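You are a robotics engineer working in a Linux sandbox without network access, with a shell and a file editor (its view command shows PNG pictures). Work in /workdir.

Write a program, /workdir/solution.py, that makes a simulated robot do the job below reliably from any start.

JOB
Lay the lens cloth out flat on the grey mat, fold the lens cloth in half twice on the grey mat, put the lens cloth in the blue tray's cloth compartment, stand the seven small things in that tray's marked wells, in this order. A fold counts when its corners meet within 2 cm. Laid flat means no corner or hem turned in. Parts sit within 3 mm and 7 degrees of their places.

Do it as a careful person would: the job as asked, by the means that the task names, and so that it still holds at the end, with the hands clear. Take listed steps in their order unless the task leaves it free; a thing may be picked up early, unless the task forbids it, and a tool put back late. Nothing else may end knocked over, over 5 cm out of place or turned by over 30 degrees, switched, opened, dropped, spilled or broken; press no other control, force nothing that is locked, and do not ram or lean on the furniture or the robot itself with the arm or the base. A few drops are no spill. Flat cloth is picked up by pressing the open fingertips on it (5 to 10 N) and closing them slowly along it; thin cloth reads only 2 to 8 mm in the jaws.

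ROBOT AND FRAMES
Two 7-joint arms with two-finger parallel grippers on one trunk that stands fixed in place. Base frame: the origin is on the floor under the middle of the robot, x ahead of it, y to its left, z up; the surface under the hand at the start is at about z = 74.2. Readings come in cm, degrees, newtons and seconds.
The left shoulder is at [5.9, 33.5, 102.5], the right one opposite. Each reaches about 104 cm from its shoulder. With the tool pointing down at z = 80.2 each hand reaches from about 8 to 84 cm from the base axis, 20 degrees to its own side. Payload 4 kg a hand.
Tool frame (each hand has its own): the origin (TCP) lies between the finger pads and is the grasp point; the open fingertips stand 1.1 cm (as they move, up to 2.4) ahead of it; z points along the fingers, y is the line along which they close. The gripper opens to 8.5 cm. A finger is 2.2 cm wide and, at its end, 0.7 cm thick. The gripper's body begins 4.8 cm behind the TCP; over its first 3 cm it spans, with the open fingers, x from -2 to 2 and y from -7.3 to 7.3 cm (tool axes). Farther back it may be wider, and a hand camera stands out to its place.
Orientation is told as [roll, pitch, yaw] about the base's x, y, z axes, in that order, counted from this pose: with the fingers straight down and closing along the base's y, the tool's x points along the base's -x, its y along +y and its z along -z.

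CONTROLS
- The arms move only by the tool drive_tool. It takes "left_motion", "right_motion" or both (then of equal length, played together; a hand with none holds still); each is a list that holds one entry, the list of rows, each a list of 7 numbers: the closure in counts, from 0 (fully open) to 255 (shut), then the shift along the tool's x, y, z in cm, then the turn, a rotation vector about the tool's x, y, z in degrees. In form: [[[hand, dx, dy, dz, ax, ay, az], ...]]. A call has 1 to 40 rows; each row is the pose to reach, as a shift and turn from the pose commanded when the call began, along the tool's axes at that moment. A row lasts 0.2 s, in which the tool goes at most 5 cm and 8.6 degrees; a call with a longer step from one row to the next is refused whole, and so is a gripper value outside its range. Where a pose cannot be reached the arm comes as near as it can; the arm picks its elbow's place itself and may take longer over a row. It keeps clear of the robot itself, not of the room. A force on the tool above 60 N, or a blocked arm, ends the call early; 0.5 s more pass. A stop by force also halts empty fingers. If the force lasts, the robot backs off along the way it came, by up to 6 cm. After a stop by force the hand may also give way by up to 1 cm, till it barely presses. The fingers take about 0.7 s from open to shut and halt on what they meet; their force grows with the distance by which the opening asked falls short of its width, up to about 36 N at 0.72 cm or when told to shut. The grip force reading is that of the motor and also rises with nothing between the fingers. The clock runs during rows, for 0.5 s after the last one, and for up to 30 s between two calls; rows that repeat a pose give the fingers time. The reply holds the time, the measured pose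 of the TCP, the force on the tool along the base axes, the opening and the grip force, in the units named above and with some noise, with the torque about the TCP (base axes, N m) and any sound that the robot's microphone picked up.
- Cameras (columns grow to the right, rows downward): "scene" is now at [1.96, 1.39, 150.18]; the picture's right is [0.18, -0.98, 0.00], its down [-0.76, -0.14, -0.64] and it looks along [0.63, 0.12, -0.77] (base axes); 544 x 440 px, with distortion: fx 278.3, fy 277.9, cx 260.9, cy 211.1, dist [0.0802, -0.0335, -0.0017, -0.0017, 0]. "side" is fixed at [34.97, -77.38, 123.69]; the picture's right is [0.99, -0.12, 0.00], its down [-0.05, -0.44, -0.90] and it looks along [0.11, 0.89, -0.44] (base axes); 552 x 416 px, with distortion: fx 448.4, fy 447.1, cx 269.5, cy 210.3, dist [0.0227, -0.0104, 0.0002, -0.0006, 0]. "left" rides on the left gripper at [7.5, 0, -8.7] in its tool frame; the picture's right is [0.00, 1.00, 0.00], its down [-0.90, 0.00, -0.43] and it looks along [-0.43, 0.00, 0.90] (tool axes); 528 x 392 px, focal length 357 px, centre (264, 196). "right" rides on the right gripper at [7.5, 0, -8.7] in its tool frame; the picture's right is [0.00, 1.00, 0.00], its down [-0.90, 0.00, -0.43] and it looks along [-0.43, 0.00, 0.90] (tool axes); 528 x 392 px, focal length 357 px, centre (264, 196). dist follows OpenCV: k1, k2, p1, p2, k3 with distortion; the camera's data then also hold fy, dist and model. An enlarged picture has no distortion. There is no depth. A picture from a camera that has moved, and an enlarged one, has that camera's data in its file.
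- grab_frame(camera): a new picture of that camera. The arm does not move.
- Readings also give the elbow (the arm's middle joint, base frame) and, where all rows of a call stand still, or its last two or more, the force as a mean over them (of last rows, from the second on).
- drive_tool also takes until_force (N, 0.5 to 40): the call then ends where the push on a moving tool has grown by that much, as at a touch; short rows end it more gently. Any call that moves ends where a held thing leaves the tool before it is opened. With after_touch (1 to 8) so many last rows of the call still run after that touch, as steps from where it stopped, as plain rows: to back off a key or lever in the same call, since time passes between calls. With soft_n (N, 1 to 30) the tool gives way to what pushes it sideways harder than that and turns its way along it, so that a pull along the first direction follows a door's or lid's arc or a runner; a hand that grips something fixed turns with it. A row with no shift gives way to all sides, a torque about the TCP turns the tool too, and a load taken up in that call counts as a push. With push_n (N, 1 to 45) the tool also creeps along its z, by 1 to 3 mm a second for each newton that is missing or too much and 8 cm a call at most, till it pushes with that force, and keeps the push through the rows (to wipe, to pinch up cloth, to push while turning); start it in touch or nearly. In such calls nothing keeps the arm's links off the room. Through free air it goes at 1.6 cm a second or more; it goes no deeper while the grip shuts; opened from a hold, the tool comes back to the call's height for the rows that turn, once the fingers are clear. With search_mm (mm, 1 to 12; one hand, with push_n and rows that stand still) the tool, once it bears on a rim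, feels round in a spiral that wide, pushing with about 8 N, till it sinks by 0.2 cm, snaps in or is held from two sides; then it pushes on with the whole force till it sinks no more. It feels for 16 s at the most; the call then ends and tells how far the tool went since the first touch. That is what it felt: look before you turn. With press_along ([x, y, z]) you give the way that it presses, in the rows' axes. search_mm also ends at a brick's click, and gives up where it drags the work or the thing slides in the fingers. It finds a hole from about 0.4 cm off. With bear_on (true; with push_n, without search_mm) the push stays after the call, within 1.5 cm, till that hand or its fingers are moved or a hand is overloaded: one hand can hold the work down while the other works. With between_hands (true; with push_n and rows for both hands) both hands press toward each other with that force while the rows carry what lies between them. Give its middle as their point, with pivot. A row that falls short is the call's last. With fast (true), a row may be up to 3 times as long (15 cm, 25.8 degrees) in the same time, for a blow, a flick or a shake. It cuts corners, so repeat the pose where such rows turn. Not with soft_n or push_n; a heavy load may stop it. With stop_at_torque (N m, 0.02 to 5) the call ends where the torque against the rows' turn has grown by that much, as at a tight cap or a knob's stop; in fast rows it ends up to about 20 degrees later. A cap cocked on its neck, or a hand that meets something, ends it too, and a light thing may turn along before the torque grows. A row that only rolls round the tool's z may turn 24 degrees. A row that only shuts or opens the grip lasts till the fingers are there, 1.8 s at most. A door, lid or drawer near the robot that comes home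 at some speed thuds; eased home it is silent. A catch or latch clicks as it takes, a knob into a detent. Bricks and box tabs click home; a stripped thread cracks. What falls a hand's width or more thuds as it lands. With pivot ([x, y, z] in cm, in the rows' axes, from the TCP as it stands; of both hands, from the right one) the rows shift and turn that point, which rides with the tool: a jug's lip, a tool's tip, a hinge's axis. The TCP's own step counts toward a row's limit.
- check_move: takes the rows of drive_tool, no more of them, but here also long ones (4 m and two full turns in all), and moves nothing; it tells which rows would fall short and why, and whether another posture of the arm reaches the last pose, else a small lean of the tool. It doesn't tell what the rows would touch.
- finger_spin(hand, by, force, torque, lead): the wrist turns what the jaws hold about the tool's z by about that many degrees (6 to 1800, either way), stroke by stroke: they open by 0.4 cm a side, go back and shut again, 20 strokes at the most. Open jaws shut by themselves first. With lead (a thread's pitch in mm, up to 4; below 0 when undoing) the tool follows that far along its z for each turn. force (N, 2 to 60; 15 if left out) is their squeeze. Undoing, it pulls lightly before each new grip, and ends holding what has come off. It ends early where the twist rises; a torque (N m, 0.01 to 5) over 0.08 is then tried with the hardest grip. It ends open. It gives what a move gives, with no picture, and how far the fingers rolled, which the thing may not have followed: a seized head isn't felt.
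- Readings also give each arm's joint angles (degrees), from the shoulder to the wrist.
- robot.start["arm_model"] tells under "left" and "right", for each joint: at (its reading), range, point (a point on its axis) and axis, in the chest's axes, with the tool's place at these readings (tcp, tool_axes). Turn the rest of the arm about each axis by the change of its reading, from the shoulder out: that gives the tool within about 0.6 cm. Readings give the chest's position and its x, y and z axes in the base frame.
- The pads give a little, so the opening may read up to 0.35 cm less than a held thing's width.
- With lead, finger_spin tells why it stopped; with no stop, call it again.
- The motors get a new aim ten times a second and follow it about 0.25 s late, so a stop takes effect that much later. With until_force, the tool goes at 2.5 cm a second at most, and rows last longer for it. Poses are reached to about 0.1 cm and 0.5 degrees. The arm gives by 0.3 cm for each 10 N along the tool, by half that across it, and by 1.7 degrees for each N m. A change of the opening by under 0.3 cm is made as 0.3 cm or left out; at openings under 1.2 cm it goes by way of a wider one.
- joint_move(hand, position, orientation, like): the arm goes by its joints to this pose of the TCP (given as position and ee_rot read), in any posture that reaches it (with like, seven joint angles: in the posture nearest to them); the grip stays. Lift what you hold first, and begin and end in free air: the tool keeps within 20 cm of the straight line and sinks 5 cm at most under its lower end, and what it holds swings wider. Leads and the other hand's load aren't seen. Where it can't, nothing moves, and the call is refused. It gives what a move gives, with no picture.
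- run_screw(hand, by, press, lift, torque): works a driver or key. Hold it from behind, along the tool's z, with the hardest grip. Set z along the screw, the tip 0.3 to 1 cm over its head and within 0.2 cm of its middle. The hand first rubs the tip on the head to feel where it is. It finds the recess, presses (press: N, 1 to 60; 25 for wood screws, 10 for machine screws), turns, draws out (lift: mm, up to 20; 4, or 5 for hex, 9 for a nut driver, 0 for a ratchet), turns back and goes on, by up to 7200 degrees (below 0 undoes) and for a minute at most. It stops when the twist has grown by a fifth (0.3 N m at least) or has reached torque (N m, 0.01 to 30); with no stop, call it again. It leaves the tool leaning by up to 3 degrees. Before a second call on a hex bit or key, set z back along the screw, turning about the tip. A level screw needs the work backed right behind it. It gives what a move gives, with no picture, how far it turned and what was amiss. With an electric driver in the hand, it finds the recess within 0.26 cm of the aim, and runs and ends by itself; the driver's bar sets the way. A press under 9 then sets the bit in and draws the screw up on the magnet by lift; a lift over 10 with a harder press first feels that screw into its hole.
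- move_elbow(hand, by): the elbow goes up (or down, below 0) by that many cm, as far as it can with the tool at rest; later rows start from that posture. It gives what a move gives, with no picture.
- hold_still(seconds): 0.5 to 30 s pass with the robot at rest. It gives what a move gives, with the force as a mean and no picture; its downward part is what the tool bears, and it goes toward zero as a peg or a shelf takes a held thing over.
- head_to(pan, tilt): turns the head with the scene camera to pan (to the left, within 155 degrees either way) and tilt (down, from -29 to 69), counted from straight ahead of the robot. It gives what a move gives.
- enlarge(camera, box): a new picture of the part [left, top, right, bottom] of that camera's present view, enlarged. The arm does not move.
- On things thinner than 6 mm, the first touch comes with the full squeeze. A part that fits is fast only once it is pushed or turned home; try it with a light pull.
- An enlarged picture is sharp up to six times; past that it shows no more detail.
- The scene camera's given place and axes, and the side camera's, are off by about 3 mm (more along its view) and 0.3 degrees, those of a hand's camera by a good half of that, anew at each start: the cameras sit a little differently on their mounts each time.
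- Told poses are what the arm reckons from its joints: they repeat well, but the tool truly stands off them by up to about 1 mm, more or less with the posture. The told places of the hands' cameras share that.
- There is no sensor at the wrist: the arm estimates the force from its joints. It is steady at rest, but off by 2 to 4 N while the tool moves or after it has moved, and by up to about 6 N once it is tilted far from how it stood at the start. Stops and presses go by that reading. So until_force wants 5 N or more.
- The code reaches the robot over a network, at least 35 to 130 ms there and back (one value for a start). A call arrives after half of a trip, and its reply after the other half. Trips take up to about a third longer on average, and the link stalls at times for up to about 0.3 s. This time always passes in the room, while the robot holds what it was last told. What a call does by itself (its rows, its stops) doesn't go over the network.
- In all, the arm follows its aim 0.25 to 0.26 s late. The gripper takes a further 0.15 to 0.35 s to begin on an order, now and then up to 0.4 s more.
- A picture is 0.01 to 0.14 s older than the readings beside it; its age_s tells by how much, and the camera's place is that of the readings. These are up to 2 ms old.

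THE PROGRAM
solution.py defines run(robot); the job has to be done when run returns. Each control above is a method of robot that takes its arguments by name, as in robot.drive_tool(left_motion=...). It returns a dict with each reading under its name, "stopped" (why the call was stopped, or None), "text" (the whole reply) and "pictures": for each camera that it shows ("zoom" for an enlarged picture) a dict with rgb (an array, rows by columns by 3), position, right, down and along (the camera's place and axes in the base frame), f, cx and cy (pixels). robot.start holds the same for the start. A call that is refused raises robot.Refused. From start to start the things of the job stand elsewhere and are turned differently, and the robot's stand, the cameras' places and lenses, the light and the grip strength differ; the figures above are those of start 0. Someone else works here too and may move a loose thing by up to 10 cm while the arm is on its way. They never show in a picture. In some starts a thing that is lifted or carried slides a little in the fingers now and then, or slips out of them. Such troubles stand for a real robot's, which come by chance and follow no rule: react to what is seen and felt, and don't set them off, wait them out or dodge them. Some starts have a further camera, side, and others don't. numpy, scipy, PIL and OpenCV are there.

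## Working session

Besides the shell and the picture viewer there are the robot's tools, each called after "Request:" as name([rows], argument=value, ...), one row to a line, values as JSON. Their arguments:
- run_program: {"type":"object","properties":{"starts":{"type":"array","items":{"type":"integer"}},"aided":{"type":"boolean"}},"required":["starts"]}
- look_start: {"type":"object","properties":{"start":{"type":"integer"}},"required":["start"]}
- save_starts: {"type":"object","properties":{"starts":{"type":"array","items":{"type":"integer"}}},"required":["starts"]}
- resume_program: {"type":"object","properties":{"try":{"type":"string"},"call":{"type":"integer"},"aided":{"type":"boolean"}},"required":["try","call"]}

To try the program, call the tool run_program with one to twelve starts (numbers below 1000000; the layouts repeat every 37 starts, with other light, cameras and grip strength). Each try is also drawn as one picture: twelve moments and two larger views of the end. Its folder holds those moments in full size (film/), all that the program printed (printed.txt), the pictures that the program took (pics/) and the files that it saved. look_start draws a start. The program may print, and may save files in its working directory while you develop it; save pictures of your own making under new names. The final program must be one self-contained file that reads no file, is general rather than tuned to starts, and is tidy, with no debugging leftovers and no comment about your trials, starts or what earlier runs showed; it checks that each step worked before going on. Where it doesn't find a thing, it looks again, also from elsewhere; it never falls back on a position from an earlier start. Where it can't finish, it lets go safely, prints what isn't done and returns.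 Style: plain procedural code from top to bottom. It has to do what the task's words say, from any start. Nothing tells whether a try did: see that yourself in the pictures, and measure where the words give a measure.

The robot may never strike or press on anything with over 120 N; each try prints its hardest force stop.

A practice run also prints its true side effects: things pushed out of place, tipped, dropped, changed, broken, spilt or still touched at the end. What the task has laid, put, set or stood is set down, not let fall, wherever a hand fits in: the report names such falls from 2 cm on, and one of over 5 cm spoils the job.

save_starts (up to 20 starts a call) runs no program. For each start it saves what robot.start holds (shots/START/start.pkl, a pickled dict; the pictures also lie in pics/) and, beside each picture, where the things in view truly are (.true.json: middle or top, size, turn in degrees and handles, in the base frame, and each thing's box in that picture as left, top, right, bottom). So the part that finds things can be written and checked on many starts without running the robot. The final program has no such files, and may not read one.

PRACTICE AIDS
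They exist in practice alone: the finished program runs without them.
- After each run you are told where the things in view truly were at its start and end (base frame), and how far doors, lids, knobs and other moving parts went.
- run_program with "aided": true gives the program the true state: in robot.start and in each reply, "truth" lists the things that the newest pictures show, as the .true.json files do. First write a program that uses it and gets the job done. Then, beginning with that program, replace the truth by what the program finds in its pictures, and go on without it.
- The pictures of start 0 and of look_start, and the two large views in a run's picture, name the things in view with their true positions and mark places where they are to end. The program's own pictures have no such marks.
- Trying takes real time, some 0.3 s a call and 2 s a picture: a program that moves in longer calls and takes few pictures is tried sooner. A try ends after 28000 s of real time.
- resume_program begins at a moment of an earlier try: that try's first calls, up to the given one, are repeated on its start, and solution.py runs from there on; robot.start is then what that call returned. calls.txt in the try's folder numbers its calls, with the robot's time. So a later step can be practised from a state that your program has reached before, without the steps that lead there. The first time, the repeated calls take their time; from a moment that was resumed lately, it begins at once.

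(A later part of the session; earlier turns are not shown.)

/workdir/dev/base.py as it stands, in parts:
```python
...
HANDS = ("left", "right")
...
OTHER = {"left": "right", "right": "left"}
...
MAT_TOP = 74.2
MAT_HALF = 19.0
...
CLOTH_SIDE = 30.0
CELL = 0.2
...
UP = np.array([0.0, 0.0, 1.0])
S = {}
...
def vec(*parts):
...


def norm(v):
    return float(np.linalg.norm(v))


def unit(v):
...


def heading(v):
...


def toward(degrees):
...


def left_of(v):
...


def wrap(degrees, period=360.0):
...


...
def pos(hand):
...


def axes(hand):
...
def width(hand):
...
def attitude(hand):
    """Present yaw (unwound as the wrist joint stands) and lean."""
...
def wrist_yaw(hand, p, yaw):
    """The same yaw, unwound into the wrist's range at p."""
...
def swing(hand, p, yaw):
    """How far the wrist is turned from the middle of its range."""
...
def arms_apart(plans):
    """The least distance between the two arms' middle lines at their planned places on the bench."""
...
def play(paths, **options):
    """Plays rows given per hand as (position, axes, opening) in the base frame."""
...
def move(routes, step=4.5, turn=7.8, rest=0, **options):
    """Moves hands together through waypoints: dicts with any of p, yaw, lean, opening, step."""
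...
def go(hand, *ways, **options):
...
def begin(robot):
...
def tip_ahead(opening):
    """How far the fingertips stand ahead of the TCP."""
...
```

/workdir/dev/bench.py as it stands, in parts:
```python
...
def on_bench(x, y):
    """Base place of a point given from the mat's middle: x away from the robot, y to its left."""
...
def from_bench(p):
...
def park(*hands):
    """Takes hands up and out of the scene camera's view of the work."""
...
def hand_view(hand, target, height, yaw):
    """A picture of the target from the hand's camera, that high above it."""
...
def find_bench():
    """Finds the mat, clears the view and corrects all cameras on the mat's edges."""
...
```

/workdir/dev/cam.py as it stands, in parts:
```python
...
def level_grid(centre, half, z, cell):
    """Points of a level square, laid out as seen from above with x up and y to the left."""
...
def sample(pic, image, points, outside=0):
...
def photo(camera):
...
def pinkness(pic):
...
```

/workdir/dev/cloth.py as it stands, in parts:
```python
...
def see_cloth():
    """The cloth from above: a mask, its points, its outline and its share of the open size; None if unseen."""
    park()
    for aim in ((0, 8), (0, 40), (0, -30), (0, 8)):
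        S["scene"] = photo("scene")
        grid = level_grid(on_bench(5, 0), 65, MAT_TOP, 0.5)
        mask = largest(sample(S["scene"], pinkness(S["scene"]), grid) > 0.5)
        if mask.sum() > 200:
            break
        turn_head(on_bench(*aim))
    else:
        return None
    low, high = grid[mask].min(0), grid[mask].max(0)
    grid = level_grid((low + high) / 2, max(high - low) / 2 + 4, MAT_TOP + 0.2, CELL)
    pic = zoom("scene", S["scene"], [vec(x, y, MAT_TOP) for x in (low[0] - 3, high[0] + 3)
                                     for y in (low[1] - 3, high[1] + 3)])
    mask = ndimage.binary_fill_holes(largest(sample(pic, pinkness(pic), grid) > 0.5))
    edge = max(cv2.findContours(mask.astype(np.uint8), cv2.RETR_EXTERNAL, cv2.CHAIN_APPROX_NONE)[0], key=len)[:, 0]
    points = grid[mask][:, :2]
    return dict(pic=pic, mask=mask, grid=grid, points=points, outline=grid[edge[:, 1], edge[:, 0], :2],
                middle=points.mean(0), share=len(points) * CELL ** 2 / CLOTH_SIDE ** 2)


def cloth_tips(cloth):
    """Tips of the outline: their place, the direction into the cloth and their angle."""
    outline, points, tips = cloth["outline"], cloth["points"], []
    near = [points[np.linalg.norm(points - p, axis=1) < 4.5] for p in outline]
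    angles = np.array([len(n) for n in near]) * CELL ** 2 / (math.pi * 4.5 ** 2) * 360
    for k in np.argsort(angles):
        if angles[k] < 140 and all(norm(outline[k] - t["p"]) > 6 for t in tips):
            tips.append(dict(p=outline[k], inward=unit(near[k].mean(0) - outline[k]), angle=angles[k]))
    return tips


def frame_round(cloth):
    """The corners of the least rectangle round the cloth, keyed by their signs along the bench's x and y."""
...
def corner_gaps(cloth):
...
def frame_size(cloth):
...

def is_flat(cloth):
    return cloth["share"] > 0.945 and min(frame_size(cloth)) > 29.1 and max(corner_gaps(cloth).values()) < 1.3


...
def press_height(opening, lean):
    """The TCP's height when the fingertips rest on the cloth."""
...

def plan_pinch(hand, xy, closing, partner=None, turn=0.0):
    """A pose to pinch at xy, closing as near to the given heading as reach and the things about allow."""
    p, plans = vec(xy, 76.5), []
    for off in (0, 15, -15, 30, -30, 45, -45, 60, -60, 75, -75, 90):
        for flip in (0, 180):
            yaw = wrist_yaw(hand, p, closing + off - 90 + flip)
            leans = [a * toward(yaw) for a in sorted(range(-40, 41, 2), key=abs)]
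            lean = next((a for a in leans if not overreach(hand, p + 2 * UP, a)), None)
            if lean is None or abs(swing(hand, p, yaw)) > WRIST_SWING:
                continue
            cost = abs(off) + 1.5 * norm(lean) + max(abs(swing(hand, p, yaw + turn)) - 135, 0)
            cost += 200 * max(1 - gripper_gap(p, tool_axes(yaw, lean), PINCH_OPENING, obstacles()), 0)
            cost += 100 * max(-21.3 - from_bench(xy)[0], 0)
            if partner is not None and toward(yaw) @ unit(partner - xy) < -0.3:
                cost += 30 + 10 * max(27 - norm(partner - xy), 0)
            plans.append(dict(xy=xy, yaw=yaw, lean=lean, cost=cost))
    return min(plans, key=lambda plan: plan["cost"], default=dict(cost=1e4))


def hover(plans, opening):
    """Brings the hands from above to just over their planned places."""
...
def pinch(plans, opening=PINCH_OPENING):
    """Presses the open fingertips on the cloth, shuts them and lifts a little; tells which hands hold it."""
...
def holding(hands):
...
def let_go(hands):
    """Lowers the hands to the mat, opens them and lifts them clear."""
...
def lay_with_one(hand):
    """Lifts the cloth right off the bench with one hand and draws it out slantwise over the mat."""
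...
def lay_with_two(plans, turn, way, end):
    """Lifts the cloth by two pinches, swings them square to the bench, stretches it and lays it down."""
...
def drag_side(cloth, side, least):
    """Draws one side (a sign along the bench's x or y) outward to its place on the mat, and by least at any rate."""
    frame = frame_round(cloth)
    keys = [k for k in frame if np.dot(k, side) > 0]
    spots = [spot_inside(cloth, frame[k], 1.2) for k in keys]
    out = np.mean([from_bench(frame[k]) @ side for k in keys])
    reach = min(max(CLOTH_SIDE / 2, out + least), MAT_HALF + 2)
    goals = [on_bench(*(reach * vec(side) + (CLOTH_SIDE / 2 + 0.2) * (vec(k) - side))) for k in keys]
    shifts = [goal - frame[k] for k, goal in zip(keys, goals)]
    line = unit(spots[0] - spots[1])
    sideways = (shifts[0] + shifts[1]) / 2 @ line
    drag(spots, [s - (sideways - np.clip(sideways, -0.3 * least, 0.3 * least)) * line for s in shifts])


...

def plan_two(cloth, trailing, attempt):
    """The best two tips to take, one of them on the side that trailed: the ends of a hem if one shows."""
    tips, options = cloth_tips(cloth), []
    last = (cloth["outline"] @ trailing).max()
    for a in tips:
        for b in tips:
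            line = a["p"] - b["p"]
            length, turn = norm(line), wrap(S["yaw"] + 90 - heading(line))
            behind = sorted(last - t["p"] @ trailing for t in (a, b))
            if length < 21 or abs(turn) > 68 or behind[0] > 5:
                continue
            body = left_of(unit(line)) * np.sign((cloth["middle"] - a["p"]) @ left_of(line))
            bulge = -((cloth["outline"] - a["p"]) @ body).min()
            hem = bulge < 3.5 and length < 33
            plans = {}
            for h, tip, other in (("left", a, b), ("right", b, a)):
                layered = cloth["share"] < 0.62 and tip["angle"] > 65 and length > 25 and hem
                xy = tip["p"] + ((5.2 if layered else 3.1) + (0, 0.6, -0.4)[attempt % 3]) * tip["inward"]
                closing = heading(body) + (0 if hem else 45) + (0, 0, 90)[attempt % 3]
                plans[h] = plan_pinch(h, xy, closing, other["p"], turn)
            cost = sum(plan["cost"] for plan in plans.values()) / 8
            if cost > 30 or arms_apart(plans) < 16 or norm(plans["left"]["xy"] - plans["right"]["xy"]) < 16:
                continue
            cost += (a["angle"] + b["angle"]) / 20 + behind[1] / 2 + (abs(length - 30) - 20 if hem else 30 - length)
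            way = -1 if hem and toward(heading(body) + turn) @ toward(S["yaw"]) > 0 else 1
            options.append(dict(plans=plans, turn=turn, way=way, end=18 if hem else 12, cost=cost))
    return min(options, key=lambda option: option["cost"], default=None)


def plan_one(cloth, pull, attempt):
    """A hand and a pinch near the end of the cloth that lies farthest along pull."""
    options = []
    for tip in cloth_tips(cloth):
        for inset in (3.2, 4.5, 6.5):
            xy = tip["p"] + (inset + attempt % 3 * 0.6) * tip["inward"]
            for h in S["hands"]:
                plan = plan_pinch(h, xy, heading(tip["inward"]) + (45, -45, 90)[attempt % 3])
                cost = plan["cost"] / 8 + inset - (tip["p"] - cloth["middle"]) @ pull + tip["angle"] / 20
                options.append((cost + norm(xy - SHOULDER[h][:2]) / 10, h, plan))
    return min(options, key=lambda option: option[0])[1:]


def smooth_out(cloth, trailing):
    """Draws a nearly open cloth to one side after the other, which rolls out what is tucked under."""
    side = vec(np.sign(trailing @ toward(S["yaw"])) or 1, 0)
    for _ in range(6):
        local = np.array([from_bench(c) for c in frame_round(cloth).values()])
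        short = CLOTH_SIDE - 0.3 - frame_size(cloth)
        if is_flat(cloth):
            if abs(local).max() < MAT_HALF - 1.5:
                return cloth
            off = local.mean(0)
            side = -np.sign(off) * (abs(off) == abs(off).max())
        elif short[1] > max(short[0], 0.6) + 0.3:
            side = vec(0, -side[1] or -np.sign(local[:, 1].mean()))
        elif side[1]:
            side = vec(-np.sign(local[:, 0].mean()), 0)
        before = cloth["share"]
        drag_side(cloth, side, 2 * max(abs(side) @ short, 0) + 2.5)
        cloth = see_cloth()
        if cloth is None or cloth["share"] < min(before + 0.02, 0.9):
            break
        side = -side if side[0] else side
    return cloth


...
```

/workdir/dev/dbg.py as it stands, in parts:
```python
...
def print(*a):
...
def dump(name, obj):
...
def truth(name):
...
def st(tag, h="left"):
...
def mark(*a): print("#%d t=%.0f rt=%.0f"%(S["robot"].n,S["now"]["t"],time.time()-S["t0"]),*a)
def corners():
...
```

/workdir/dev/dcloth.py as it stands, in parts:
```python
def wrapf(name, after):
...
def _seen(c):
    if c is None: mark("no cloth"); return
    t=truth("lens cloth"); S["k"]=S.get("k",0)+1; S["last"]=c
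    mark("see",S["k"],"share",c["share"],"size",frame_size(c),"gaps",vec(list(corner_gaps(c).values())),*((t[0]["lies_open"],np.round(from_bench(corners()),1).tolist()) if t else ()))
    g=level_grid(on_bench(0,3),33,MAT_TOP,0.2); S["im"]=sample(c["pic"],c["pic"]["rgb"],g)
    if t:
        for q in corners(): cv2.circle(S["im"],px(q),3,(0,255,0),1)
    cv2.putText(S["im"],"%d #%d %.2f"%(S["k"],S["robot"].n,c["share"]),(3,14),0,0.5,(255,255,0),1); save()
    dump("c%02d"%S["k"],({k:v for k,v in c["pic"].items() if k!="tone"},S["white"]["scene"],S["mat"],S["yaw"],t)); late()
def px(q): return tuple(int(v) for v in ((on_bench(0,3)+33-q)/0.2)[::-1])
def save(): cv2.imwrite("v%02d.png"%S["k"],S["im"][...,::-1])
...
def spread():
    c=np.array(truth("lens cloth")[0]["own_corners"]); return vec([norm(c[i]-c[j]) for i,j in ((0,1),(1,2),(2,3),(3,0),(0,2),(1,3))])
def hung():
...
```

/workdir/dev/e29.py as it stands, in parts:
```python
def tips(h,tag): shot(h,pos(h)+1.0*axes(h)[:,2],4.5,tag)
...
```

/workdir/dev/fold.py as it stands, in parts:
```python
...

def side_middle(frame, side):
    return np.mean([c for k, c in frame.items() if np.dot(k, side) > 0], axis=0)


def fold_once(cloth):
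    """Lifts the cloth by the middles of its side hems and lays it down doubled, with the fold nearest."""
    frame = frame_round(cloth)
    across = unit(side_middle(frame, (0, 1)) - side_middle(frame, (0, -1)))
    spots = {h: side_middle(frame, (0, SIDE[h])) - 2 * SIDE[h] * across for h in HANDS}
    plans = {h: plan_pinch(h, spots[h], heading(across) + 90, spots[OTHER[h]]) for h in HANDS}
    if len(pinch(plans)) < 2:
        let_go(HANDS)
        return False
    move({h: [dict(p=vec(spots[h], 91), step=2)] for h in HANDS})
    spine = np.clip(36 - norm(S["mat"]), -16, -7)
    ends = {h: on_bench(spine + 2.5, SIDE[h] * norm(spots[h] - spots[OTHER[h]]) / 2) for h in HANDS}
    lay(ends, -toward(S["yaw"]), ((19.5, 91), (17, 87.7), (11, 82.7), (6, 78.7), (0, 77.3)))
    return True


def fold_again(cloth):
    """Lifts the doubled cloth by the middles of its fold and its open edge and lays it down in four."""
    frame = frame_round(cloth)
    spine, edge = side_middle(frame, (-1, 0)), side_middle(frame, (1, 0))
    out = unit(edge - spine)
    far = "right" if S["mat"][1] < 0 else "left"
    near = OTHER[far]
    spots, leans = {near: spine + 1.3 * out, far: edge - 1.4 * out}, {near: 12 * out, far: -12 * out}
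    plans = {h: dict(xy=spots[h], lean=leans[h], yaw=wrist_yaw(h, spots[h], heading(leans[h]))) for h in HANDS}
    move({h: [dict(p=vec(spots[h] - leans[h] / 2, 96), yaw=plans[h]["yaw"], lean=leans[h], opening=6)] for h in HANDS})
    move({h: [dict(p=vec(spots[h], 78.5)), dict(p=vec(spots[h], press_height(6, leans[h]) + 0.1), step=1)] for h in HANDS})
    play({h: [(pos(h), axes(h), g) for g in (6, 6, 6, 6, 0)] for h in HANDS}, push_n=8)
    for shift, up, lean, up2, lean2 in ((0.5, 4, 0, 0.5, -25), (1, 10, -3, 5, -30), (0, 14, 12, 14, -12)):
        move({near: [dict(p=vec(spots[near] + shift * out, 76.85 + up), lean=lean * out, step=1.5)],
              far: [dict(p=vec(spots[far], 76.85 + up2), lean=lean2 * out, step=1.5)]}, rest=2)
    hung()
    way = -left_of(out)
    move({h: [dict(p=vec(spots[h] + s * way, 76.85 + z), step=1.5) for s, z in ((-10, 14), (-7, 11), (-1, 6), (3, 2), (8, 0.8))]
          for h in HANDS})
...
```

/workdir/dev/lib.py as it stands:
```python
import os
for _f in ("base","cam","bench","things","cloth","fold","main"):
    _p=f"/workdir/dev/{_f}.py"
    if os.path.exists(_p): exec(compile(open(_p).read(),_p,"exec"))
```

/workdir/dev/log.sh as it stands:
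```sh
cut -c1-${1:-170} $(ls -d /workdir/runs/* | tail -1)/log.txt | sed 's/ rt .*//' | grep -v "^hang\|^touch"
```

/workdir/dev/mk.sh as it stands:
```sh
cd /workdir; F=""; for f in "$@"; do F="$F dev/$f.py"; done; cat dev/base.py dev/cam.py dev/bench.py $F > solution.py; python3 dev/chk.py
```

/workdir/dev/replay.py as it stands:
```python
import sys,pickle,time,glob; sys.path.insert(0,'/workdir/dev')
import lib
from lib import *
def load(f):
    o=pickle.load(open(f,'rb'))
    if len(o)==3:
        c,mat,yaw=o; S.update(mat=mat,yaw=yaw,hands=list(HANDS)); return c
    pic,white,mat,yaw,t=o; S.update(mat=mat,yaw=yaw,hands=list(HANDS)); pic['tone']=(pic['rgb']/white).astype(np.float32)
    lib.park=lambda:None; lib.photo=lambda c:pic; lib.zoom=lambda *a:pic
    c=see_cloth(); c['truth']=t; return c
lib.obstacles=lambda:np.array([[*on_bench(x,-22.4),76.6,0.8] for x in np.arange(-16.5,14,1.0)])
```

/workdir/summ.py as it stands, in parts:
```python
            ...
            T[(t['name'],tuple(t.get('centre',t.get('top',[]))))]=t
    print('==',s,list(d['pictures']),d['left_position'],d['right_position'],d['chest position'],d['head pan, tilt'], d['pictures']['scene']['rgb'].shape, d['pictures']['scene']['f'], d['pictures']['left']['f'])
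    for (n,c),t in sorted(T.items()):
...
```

View /tmp/a.png

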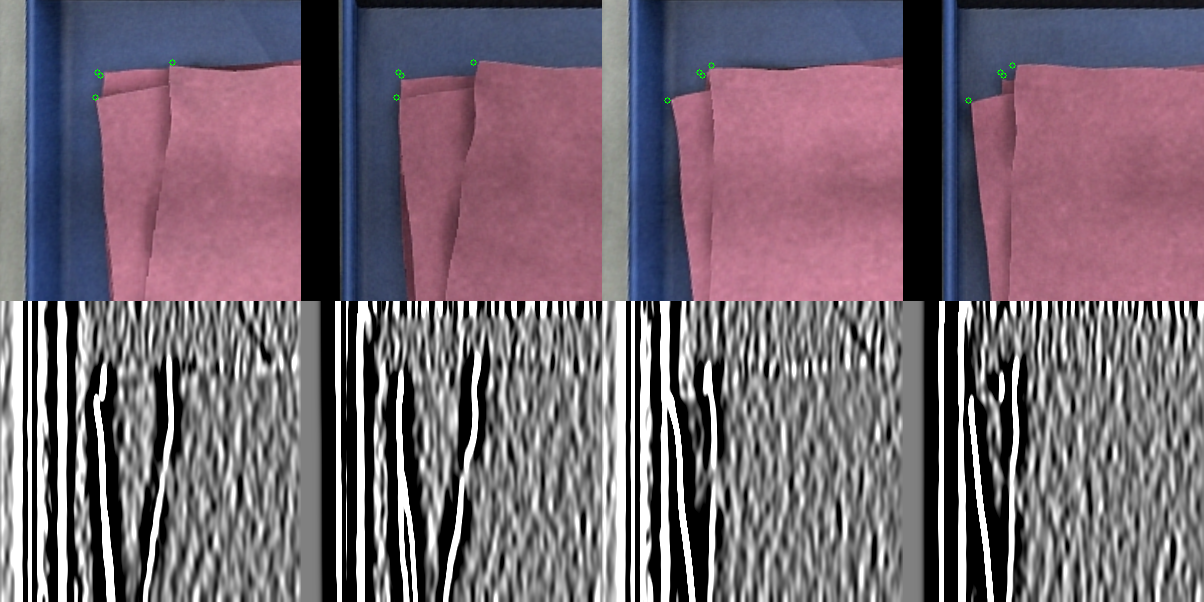

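```bash
cd /workdir; python3 - <<'E'
s=open('dev/cloth.py').read()
s=s.replace('''    points = grid[mask][:, :2]
    return dict(pic=pic, mask=mask, grid=grid, points=points, outline=grid[edge[:, 1], edge[:, 0], :2],
                middle=points.mean(0), share=len(points) * CELL ** 2 / CLOTH_SIDE ** 2)
''','''    points = grid[mask][:, :2]
    inner = ndimage.binary_erosion(mask, iterations=2).astype(np.float32)
    light = np.log(sample(pic, pic["tone"].sum(-1), grid) + 0.02)
    light = cv2.GaussianBlur(light * inner, (0, 0), 1.5) / (cv2.GaussianBlur(inner, (0, 0), 1.5) + 1e-6)
    relief = 100 * np.maximum(np.hypot(*np.gradient(light)) / CELL * inner - 0.05, 0)
    return dict(pic=pic, mask=mask, grid=grid, points=points, outline=grid[edge[:, 1], edge[:, 0], :2],
                relief=relief[mask], middle=points.mean(0), share=len(points) * CELL ** 2 / CLOTH_SIDE ** 2)
''')
s=s.replace('''    """Tips of the outline: their place, the direction into the cloth and their angle."""''','''    """Tips of the outline: their place, the direction into the cloth, their angle and how creased they look."""''')
s=s.replace('''            tips.append(dict(p=outline[k], inward=unit(near[k].mean(0) - outline[k]), angle=angles[k]))
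''','''            creased = cloth["relief"][np.linalg.norm(points - outline[k], axis=1) < 8].mean()
            tips.append(dict(p=outline[k], inward=unit(near[k].mean(0) - outline[k]), angle=angles[k], creased=creased))
''')
s=s.replace('''def is_flat(cloth):''','''def side_middle(frame, side):
    return np.mean([c for k, c in frame.items() if np.dot(k, side) > 0], axis=0)


def side_flaws(cloth, side):
    """How creased the cloth looks along one side, and how much is missing at that side's corners."""
    frame = frame_round(cloth)
    middle = side_middle(frame, side)
    strip = (middle - cloth["points"]) @ unit(middle - cloth["middle"]) < 6
    return cloth["relief"][strip].mean() + sum(gap for k, gap in corner_gaps(cloth).items() if np.dot(k, side) > 0)


def is_flat(cloth):''')
i=s.index('def plan_two'); j=s.index('def plan_one')
s=s[:i]+'''def plan_two(cloth, trailing, attempt):
    """The best two tips to take, one of them on the side that trailed: the ends of a hem if one shows."""
    options = []
    last = (cloth["outline"] @ trailing).max()
    for a, b in itertools.permutations(cloth_tips(cloth), 2):
        line = a["p"] - b["p"]
        length, turn = norm(line), wrap(S["yaw"] + 90 - heading(line))
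        behind = sorted(last - t["p"] @ trailing for t in (a, b))
        if length < 20 or abs(turn) > 105 or behind[0] > (5 if cloth["share"] < 0.6 else 40):
            continue
        body = left_of(unit(line)) * np.sign((cloth["middle"] - a["p"]) @ left_of(line))
        hem = ((cloth["outline"] - a["p"]) @ body).min() > -3.5 and length < 33.5
        plans = {}
        for h, tip, other in (("left", a, b), ("right", b, a)):
            inset, closing = 3.1 + (0, 0.6, -0.4)[attempt % 3], heading(body) + (0, 0, 90)[attempt % 3]
            xy = tip["p"] + inset * tip["inward"]
            if hem and 0.36 < cloth["share"] < 0.6 and tip["angle"] > 68 and last - tip["p"] @ trailing < 5 < length - 20:
                xy, closing = xy + 5 * tip["inward"], heading(tip["inward"]) + 90
            elif hem and cloth["share"] > 0.6 and (length < 27.5 or tip["creased"] > 4):
                xy = xy + 2 * body
            plans[h] = plan_pinch(h, xy, closing + (0 if hem else 45), other["p"], turn)
        cost = sum(plan["cost"] for plan in plans.values()) / 8
        if cost > 30 or arms_apart(plans) < 17 or norm(plans["left"]["xy"] - plans["right"]["xy"]) < 15:
            continue
        cost += sum(t["angle"] / 25 + min(t["creased"], 12) / 3 for t in (a, b)) + abs(turn) / 20
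        cost += behind[0] / 2 + behind[1] / 4 + (abs(length - 30) - 20 if hem else abs(length - 33))
        way = -1 if hem and toward(heading(body) + turn) @ toward(S["yaw"]) > 0 else 1
        options.append(dict(plans=plans, turn=turn, way=way, end=17 if hem else 12, cost=cost))
    return min(options, key=lambda option: option["cost"], default=None)


'''+s[j:]
i=s.index('def smooth_out')
s=s[:i]+'''def is_in_place(cloth):
    frame = frame_round(cloth)
    turn = wrap(heading(frame[1, 1] - frame[-1, 1]) - S["yaw"])
    return abs(turn) < 6 and abs(from_bench(np.array(list(frame.values())))).max() < MAT_HALF - 0.8


def smooth_out(cloth, trailing):
    """Draws a nearly open cloth away from its flawed sides, which rolls out what is tucked under them."""
    tried, ahead = [], trailing @ toward(S["yaw"])
    for _ in range(8):
        short, off = CLOTH_SIDE - 0.3 - frame_size(cloth), from_bench(cloth["middle"])
        if is_flat(cloth) and is_in_place(cloth):
            break
        options = []
        for side in ((1, 0), (-1, 0), (0, 1), (0, -1)):
            missing, flaws = max(np.abs(side) @ short, 0), side_flaws(cloth, -vec(side))
            if is_flat(cloth):
                options.append((-off @ side, side, 1.0))
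            elif side not in tried and (missing > 0.5 or max(corner_gaps(cloth).values()) > 1.3 and flaws > 2.5):
                if missing < 2 or flaws > 2.5 or side[0] * ahead > 0 or side[1]:
                    options.append((2 * missing + min(flaws, 6) / 2 + 2 * side[0] * ahead, side, 2 * missing + 3))
        if not options:
            break
        _, side, length = max(options)
        before = cloth["share"]
        drag_side(cloth, vec(side), length)
        cloth = see_cloth()
        if cloth is None or cloth["share"] < 0.68:
            break
        tried, ahead = [side] + (tried if cloth["share"] < before + 0.015 else []), ahead * (not side[0])
    return cloth


def lay_flat(trailing):
    """Works the cloth open until it lies flat and square on the mat; gives its last view, or None."""
    best, attempt, missed = 0.0, 0, False
    for _ in range(24):
        cloth = see_cloth()
        if cloth and cloth["share"] > 0.68 and max(frame_size(cloth)) < 33 and not missed:
            cloth = smooth_out(cloth, trailing)
        if cloth is None or is_flat(cloth) and is_in_place(cloth):
            return cloth
        attempt, best = (0, cloth["share"]) if cloth["share"] > best + 0.02 else (attempt + 1, best)
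        on_mat = abs(from_bench(cloth["middle"])[1]) < 15
        two = on_mat and plan_two(cloth, trailing, attempt)
        pull = trailing if on_mat else unit(S["mat"] - cloth["middle"])
        plans = two["plans"] if two else dict([plan_one(cloth, pull, attempt)])
        missed = len(pinch(plans)) < len(plans)
        if missed:
            let_go(plans)
        else:
            trailing = lay_with_two(plans, two["turn"], two["way"], two["end"]) if two else lay_with_one(*plans)
    return None
'''
s=s.replace('reach = min(max(CLOTH_SIDE / 2, out + least), MAT_HALF + 2)','reach = min(max(CLOTH_SIDE / 2, out + least), MAT_HALF + (2 if side[0] else 1))')
open('dev/cloth.py','w').write(s)
b=open('dev/base.py').read()
if 'import itertools' not in b: open('dev/base.py','w').write('import itertools\n'+b)
f=open('dev/fold.py').read()
i=f.index('def side_middle'); j=f.index('def fold_once'); k=f.index('def fold_again')
f=f[:i]+f[j:k]+'''def outline_beyond(cloth, spot, out):
    """The outline's outermost point on the line through spot along out."""
    near = cloth["outline"][abs((cloth["outline"] - spot) @ left_of(out)) < 1.2]
    return spot + ((near - spot) @ out).max() * out


def see_layers(hand, spot, out, z):
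    """Looks down on an open side at spot; gives the place of its outermost edge and how far the top layer is short."""
    go(hand, dict(p=vec(pos(hand)[:2], max(pos(hand)[2], 87))))
    pic = hand_view(hand, vec(spot, z), 22, S["yaw"] - 180)
    depth, along = np.arange(-2.5, 7, 0.05), np.arange(-1.5, 1.51, 0.1)
    light, steps = np.log(pic["tone"][..., 0] + 0.01), []
    for slope in np.arange(-0.4, 0.41, 0.05):
        xy = spot - (depth + slope * along[:, None])[..., None] * out + along[:, None, None] * left_of(out)
        lines = np.dstack([xy, np.full(xy.shape[:2], z)])
        profile = sample(pic, light, lines).mean(0)
        steps.append(np.roll(profile, -2) - np.roll(profile, 2) - (np.roll(profile, -6) - np.roll(profile, 6)) / 4)
        if abs(slope) < 0.01:
            edge = depth[np.argmax(np.median(sample(pic, pinkness(pic), lines), axis=0) > 0.5)]
    found = depth[(np.max(steps, axis=0) > 0.04) & (depth > edge + 0.3) & (depth < 6.5)]
    return spot - edge * out, found.max() - 0.05 - edge if len(found) else 0.0


def stroke(hand, xy, shift, yaw, opening=0.0, depth=0.1):
    """Sets the fingertips down at xy, that much deeper than their first touch, and draws them along by shift."""
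    go(hand, dict(p=vec(pos(hand)[:2], max(pos(hand)[2], 87))),
       dict(p=vec(xy, 87), yaw=wrist_yaw(hand, vec(xy, 80), yaw), lean=(0, 0), opening=opening), dict(p=vec(xy, 78)))
    go(hand, dict(p=pos(hand) - 3 * UP, step=0.5), until_force=5)
    go(hand, dict(p=pos(hand) - depth * UP), dict(p=pos(hand) + vec(shift, -depth), step=0.5), rest=1)
    go(hand, dict(p=pos(hand) + 8 * UP))


def press_and_shut(hand, opening):
    play({hand: [(pos(hand), axes(hand), g) for g in (opening,) * 4 + (0,)]}, push_n=8)


def fold_again(cloth):
    """Lifts the doubled cloth by the middles of its fold and its lower hem and lays it down in four."""
    frame = frame_round(cloth)
    hem = side_middle(frame, (1, 0))
    out = unit(hem - side_middle(frame, (-1, 0)))
    far = "right" if S["mat"][1] < 0 else "left"
    near = OTHER[far]
    for look in range(3):
        hem, bared = see_layers(far, hem, out, MAT_TOP + 0.2)
        if bared > (1.0 if look else 1.3) or look == 2:
            break
        stroke(far, hem - 5 * out, (bared - 1.5) * out, heading(-out), opening=6)
    spots = {far: hem + 0.25 * out, near: hem - 13.1 * out}
    plan = plan_pinch(far, spots[far], heading(out) - 90, spots[far] - out)
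    hover({far: dict(plan, yaw=wrist_yaw(far, spots[far], heading(-out)))}, 6)
    go(far, dict(p=vec(spots[far], press_height(6, plan["lean"]) + 0.15), step=1), rest=1)
    press_and_shut(far, 6)
    go(far, dict(p=vec(spots[far] + out, 80.5), lean=-12 * out, step=1.5))
    go(near, dict(p=vec(spots[near] - 6 * out, 96), yaw=wrist_yaw(near, spots[near], heading(out)), lean=14 * out, opening=5),
       dict(p=vec(spots[near], 79)), dict(p=vec(spots[near], press_height(5, 14 * out) + 0.2), step=1))
    press_and_shut(near, 5)
    spots[far], higher = spots[far] + 0.5 * out, {near: 0, far: 1}
    move({h: [dict(p=vec(spots[h], 81 + higher[h]), step=1.5)] for h in HANDS}, rest=1)
    held = len(holding(HANDS)) == 2
    way = -left_of(out)
    path = ((0, 91.5), (-15, 91.5), (-12, 89.8), (-4, 86), (2, 82), (6, 78.7), (10, 77.4)) if held else ((0, 77.4),)
    move({h: [dict(p=vec(spots[h] + s * way, z + higher[h] * (z > 78)), step=2) for s, z in path] for h in HANDS})
    move({h: [dict(opening=4)] for h in HANDS}, rest=3)
    move({h: [dict(p=pos(h) + vec((4 if h == far else -4) * out, 10))] for h in HANDS})
    return held


def is_doubled(cloth):
    deep, wide = frame_size(cloth)
    return 14 < deep < 16.6 and 28.5 < wide < 31.5 and cloth["share"] > 0.45


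def is_quartered(cloth):
    return 13.5 < min(frame_size(cloth)) and max(frame_size(cloth)) < 17.3 and cloth["share"] > 0.22


def scoop(hand, edge, inward):
    """Pins the folded cloth with one finger while the other sweeps its last fold up against it: all layers are held."""
    opening = 6.8
    xy = edge + (opening / 2 - 0.7) * inward
    yaw = min((wrist_yaw(hand, xy, heading(inward) + turn) for turn in (90, -90)), key=lambda y: abs(swing(hand, xy, y)))
    hover({hand: dict(xy=xy, yaw=yaw, lean=4 * inward)}, opening)
    go(hand, dict(p=vec(xy, MAT_TOP + 0.4 + tip_ahead(opening)), step=1))
    gaps = vec([opening] * 3, np.linspace(opening, 1.5, 11), [1.5] * 3)
    play({hand: [(pos(hand) + vec((opening - g) / 2 * inward, 0), axes(hand), g * (k < 14)) for k, g in enumerate(gaps)]},
         push_n=8)


def carry_to_tray(cloth):
    """Takes the folded cloth by its last fold and draws it over the tray's wall into the compartment."""
    hand, frame = "right", frame_round(cloth)
    out = unit(side_middle(frame, (0, -1)) - side_middle(frame, (0, 1)))
    scoop(hand, outline_beyond(cloth, side_middle(frame, (0, -1)) + 1.5 * left_of(out), out), -out)
    way = toward(S["tray_yaw"] - 90)
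    goal = in_tray(*COMPARTMENT) + 1.3 * left_of(way)
    yaw = attitude(hand)[0] - wrap(attitude(hand)[0] - S["tray_yaw"], 180)
    go(hand, dict(p=vec(pos(hand)[:2] + way, 82), lean=-20 * way, step=1.5), rest=1)
    if not holding([hand]):
        return False
    path = CARRY
    go(hand, *[dict(p=vec(goal + s * way, z), yaw=yaw, lean=-lean * way, step=1.5) for s, z, lean in path])
    go(hand, dict(opening=2.5), rest=3)
    go(hand, dict(p=pos(hand) - 4 * axes(hand)[:, 2], step=1.5), dict(p=pos(hand) + 10 * UP))
    return True


def even_out(cloth, floor):
    """Draws the top layer out until its corner lies on the others."""
    hand, frame = "right", frame_round(cloth)
    out = unit(frame[1, 1] - frame[1, -1])
    spot = outline_beyond(cloth, frame[1, 1] + 3 * left_of(out), out)
    for look in range(3):
        spot, short = see_layers(hand, spot, out, floor + 1.2)
        if short < 1.7 or look == 2:
            return short
        stroke(hand, spot - (short + 2.5) * out, (short - 0.6) * out, heading(out), depth=0)
'''
open('dev/fold.py','w').write(f)
E
cat > dev/s4.py <<'E'
CAP=3300
COMPARTMENT=(-5.2,0)
def in_tray(x,y): return S["tray"]+x*toward(S["tray_yaw"])+y*toward(S["tray_yaw"]+90)
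def tcs(tag):
    photo("scene"); c=np.array(truth("lens cloth")[0]["own_corners"]); l=from_bench(c)
    mark(tag,np.c_[l,c[:,2]].round(1).tolist(),"XY",round(max(norm(a-b) for a in l for b in l),2))
def _lay(r,h,spot,out,z):
    S["n2"]=S.get("n2",0)+1; p=photo(h); dump("L%02d"%S["n2"],({k:v for k,v in p.items() if k!="tone"},S["white"][h],spot,out,z,r)); print("   layers",from_bench(r[0]),r[1])
_lay0=_lay
wrapf("see_layers",_lay0)
wrapf("press_and_shut",lambda r,h,o:st("   shut",h))
wrapf("scoop",lambda r,h,*a:(st("   scoop",h),tcs("scooped")))
wrapf("stroke",lambda r,h,xy,sh,*a,**k:tcs("stroke %s"%np.round(sh,1)))
wrapf("holding",lambda r,hs:print("   holding",[width(h) for h in hs]))
def run(robot):
    global CARRY
    begin(robot); find_bench(); mark("bench",S["mat"],S["yaw"],S["white"]["scene"],S["white"]["left"],S["white"]["right"],{k:v.round(2).tolist() for k,v in S["mount"].items()})
    S.update(tray=on_bench(-1.5,-32),tray_yaw=S["yaw"])
    v=int(abs(S["white"]["scene"].sum())*10)%2
    CARRY=[((-15,84.5,30),(-7,84.5,30),(0,81.3,30),(5,78.8,30)),((-17,90,10),(-6,89,10),(0,84,20),(5,78.8,30))][v]; print("variant",v)
    try:
        trailing=-toward(S["yaw"])
        for _ in range(3):
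            cloth=lay_flat(trailing); trailing=toward(S["yaw"])
            if not cloth: return
            mark("FLAT")
            if not fold_once(cloth): continue
            cloth=see_cloth(); tcs("FOLD1 %s"%is_doubled(cloth))
            if not is_doubled(cloth): continue
            if not fold_again(cloth): continue
            cloth=see_cloth(); tcs("FOLD2 %s"%is_quartered(cloth))
            if is_quartered(cloth): break
        else: return
        even_out(cloth,MAT_TOP); cloth=see_cloth()
        carry_to_tray(cloth); cloth=see_cloth(); tcs("TRAY")
        even_out(cloth,74.4); cloth=see_cloth(); tcs("EVEN")
        h="right"; fr=frame_round(cloth); out=unit(fr[1,1]-fr[1,-1]); spot=outline_beyond(cloth,fr[1,1]+2*left_of(out),out)
        spot,short=see_layers(h,spot,out,75.6)
        if from_bench(spot)[1]<-24.3:
            stroke(h,spot+1.0*out,-(0.3+short+0.8)*out,heading(out)+90,depth=-0.05); cloth=see_cloth(); tcs("TAMPED")
    except Late: mark("late"); park()
E
sed -i 's/^def _lay(r,h,spot/def _layers(r,h,spot/; /^_lay0=_lay/d; s/wrapf("see_layers",_lay0)/wrapf("see_layers",_layers)/' dev/s4.py
sed -i 's/g=level_grid(on_bench(0,3),33,MAT_TOP,0.2)/S["vc"]=on_bench(0,3 if from_bench(c["middle"])[1]>-20 else -25); g=level_grid(S["vc"],33,MAT_TOP,0.2)/; s/(on_bench(0,3)+33-q)/(S["vc"]+33-q)/' dev/dcloth.py
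cat > /tmp/r.py <<'E'
import sys; sys.path.insert(0,'/workdir/dev')
from replay import *
ims=[]
for f in sorted(glob.glob('/workdir/runs/027_start*/c*.pkl')):
    c=load(f); k=int(f[-6:-4])
    if k==1 or c['share']>0.93 : continue
    log=open(f.rsplit('/',1)[0]+'/log.txt').read().split(' see %d '%k)[0]
    last=[l for l in log.split('\n') if 'two:' in l]
    tr=-toward(50) if k==2 else -toward(0)*int(last[-1].split()[2])
    t=time.time(); two=plan_two(c,tr,0); dt=time.time()-t
    g=level_grid(on_bench(0,0),27,MAT_TOP,0.25); im=sample(c['pic'],c['pic']['rgb'],g).copy()
    px=lambda q:tuple(int(v) for v in ((on_bench(0,0)+27-q)/0.25)[::-1])
    if two:
        for h,p in two['plans'].items():
            d=toward(p["yaw"]+90)*2.7; cv2.line(im,px(p["xy"]-d),px(p["xy"]+d),(0,255,255) if h=="left" else (255,255,0),2)
    for q in c['truth'][0]['own_corners']: cv2.circle(im,px(vec(q[:2])),3,(0,255,0),1)
    cv2.putText(im,f.split('start')[1][:-4]+' %.2f %s %.1fs'%(c['share'],two and (round(two['turn']),two['way']),dt),(0,10),0,0.38,(0,255,0),1)
    ims.append(im)
ims=ims[:40]; ims+=[ims[0]*0]*(-len(ims)%8)
cv2.imwrite('/tmp/a.png',np.vstack([np.hstack(ims[i:i+8]) for i in range(0,len(ims),8)])[...,::-1])
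import pickle
S.update(yaw=0,now={'right_position':[0,0,100]}); lib.go=lambda*a,**k:0
for n in ('a0','b0'):
    pic,c=pickle.load(open(f'runs/036_start3/{n}.pkl','rb')); pic['tone']=(pic['rgb']/200.).astype(np.float32); lib.hand_view=lambda*a:pic
    print(see_layers('right',vec(49,-29),vec(0,1),75.6))
E
python3 /tmp/r.py; sh dev/mk.sh cloth fold dbg dcloth tobs s4
```

```text
(array([ 49.  , -29.55]), np.float64(3.149999999999989))
(array([ 49. , -28.5]), np.float64(1.6999999999999937))
UNDEFINED CARRY in carry_to_tray
lines 1063
```

View /tmp/a.png

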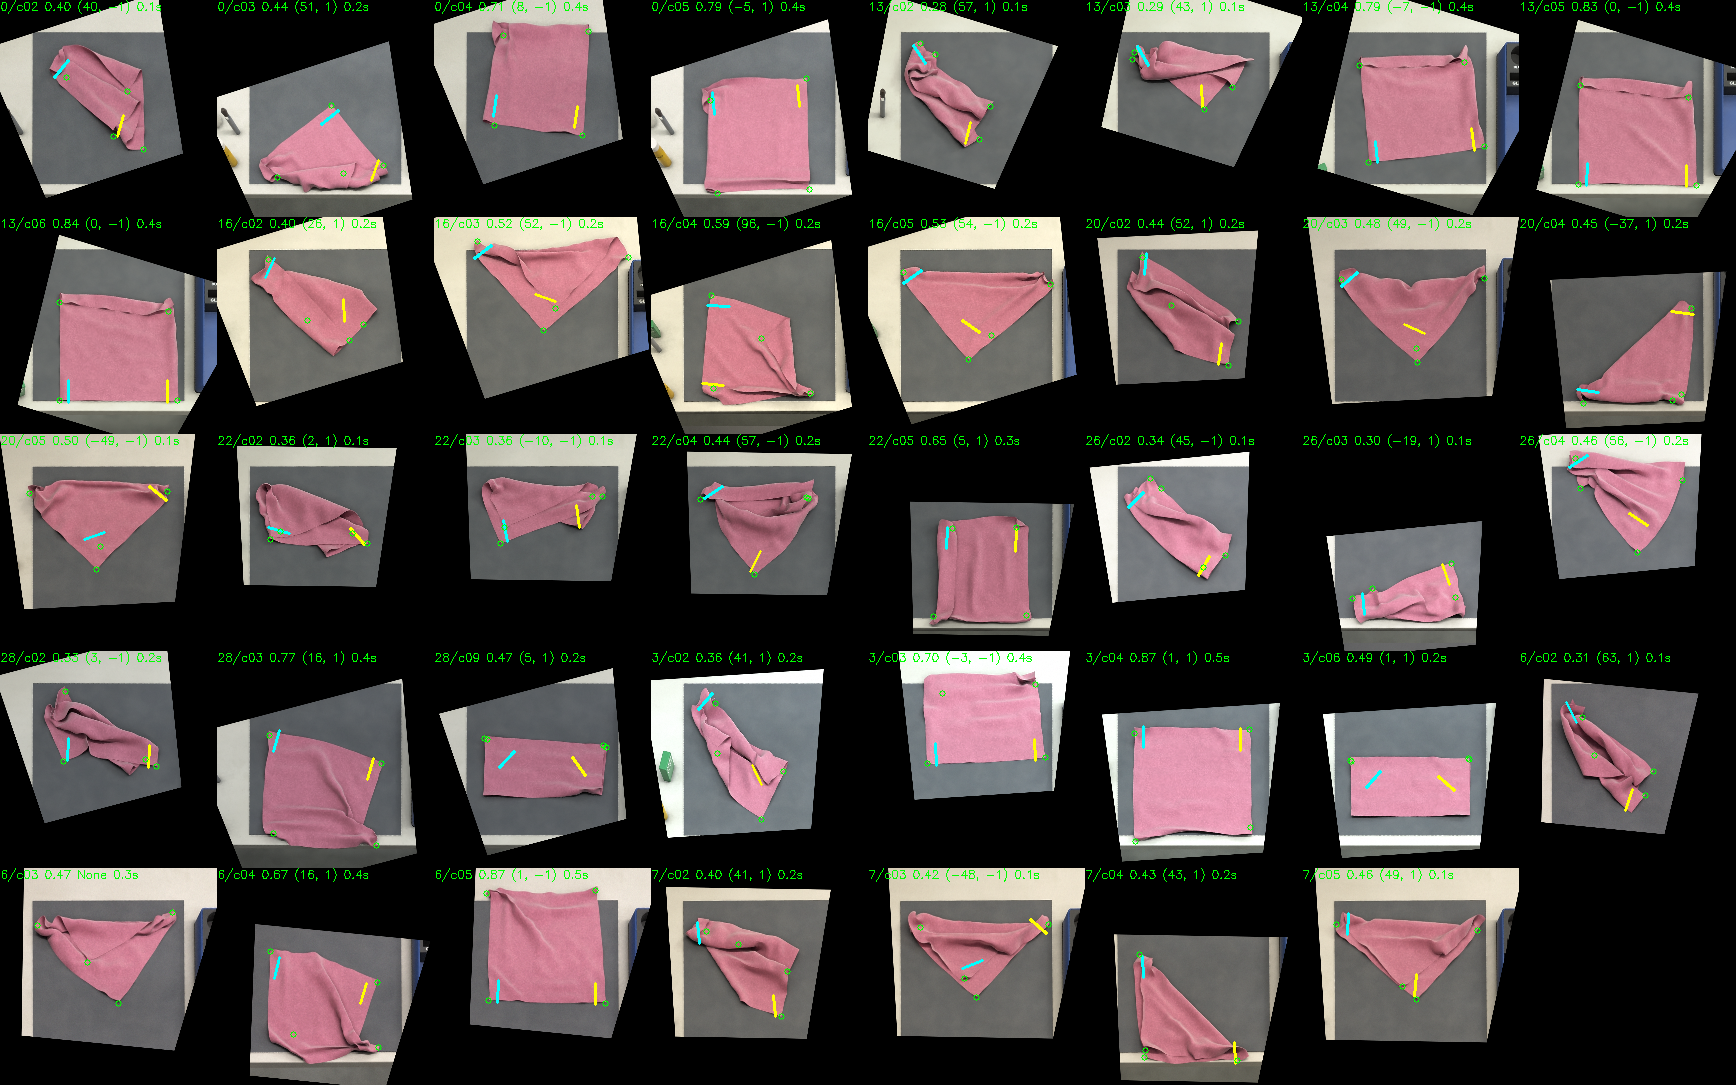

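```bash
cd /workdir; cat > /tmp/r2.py <<'E'
import sys; sys.path.insert(0,'/workdir/dev')
from replay import *
src=open('/workdir/dev/cloth.py').read()
src=src[src.index('def plan_two'):src.index('def plan_one')].replace('        if cost > 30 or','        print("  ",from_bench(a["p"]).round(),from_bench(b["p"]).round(),round(a["angle"]),round(b["angle"]),"L",round(length,1),"turn",round(turn),hem,"cost",round(cost),cost<99 and round(arms_apart(plans)))\n        if cost > 30 or')
exec(src,lib.__dict__)
for r,k,tr in (('6',3,-1),('7',5,-1),('20',4,1),('7',4,1),('16',4,1)):
    c=load(f'/workdir/runs/027_start{r}/c{k:02d}.pkl'); print(r,k,S['mat']); lib.plan_two(c,tr*toward(0),0)
E
python3 /tmp/r2.py
```

```text
6 3 [ 61.60875715 -15.30206101]
   [12. 18.] [-6. -3.] 98 113 L 28.1 turn 42 True cost 9 11
   [-6. -3.] [ 16. -16.] 113 73 L 26.5 turn -58 True cost 9 15
7 5 [ 56.41170806 -10.37905089]
   [16. 17.] [-5. -2.] 102 113 L 28.3 turn 49 False cost 3 22
   [-5. -2.] [ 14. -19.] 113 72 L 26.0 turn -50 True cost 4 17
20 4 [56.58659701 -5.3868506 ]
   [-17.  13.] [  5. -16.] 84 107 L 36.5 turn -37 False cost 4 29
   [-20. -14.] [  5. -16.] 99 107 L 24.7 turn -84 True cost 9 15
   [  5. -16.] [-20. -14.] 107 99 L 24.7 turn 96 True cost 10 10
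7 4 [ 56.41170806 -10.37905089]
   [ 5. 13.] [-20. -13.] 98 71 L 36.9 turn 43 False cost 4 31
   [ 5. 13.] [-20.  12.] 98 119 L 25.6 turn 87 True cost 8 13
   [-20.  12.] [ 5. 13.] 119 98 L 25.6 turn -93 True cost 8 12
16 4 [41.45595714  4.37319264]
   [ 7. 12.] [-17. -13.] 102 60 L 35.2 turn 44 False cost 3 29
   [ 7. 12.] [ 2. -8.] 102 116 L 20.2 turn 16 True cost 0 16
   [ 7. 12.] [-17.  14.] 102 126 L 24.1 turn 96 True cost 9 17
   [-17.  14.] [ 7. 12.] 126 102 L 24.1 turn -84 True cost 8 17
```

```bash
cd /workdir; python3 - <<'E'
s=open('dev/cloth.py').read()
s=s.replace('def plan_pinch(hand, xy, closing, partner=None, turn=0.0):\n    """A pose to pinch at xy, closing as near to the given heading as reach and the things about allow."""',
 'def plan_pinch(hand, xy, closing, partner=None, turn=0.0, aside=0.0):\n    """A pose to pinch at xy, closing near the given heading, with the wrist tilted aside from the partner hand."""')
s=s.replace('''            leans = [a * toward(yaw) for a in sorted(range(-40, 41, 2), key=abs)]
''','''            wanted = aside and aside * toward(yaw) @ unit(partner - xy)
            leans = [a * toward(yaw) for a in sorted(range(-40, 41, 2), key=lambda a: abs(a - wanted))]
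''')
s=s.replace('cost = abs(off) + 1.5 * norm(lean) +','cost = abs(off) + 1.5 * norm(lean - wanted * toward(yaw)) + aside +')
i=s.index('def plan_two'); j=s.index('def plan_one')
s=s[:i]+'''def plan_two(cloth, trailing, attempt):
    """The best two tips to take, one of them on the side that trailed: the ends of a hem if one shows."""
    pairs, options = list(itertools.permutations(cloth_tips(cloth), 2)), []
    last = (cloth["outline"] @ trailing).max()
    widest = max(pairs, key=lambda pair: norm(pair[0]["p"] - pair[1]["p"]), default=())
    diagonal = [t["p"] for t in widest if norm(widest[0]["p"] - widest[1]["p"]) > 34]
    for a, b in pairs:
        line = a["p"] - b["p"]
        length, turn = norm(line), wrap(S["yaw"] + 90 - heading(line))
        behind = sorted(last - t["p"] @ trailing for t in (a, b))
        if length < 20 or abs(turn) > 105 or behind[0] > (5 if cloth["share"] < 0.6 else 40):
            continue
        body = left_of(unit(line)) * np.sign((cloth["middle"] - a["p"]) @ left_of(line))
        hem = ((cloth["outline"] - a["p"]) @ body).min() > -4.5 and length < 33.5
        grips = {}
        for h, tip in (("left", a), ("right", b)):
            xy = tip["p"] + (3.1, 3.7, 2.7)[attempt % 3] * tip["inward"]
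            closing = heading(body) + (0, 0, 90)[attempt % 3] + (0 if hem else 45)
            apex = all(norm(tip["p"] - p) > 9 for p in diagonal) if diagonal else last - tip["p"] @ trailing < 5
            if hem and apex and 0.36 < cloth["share"] < 0.58 and tip["angle"] > 68 and length > 23.5:
                xy, closing = xy + 5 * tip["inward"], heading(tip["inward"]) + 90
            elif hem and cloth["share"] > 0.6 and (length < 27.5 or tip["creased"] > 4):
                xy = xy + 2 * body
            grips[h] = (xy, closing)
        for aside in (0, 20):
            plans = {h: plan_pinch(h, *grips[h], grips[OTHER[h]][0], turn, aside) for h in HANDS}
            cost = sum(plan["cost"] for plan in plans.values()) / 8
            if cost < 30 and arms_apart(plans) > 16.5 and norm(grips["left"][0] - grips["right"][0]) > 14:
                cost += sum(t["angle"] / 25 + min(t["creased"], 12) / 3 for t in (a, b)) + abs(turn) / 20
                cost += behind[0] / 2 + behind[1] / 4 + (abs(length - 30) - 23 if hem else abs(length - 33))
                way = -1 if hem and toward(heading(body) + turn) @ toward(S["yaw"]) > 0 else 1
                end = 17 if hem else np.clip(60 - norm(S["mat"]), 4, 12)
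                options.append(dict(plans=plans, turn=turn, way=way, end=end, cost=cost))
                break
    return min(options, key=lambda option: option["cost"], default=None)


'''+s[j:]
open('dev/cloth.py','w').write(s)
E
python3 /tmp/r.py
```

```text
(array([ 49.  , -29.55]), np.float64(3.149999999999989))
(array([ 49. , -28.5]), np.float64(1.6999999999999937))
```

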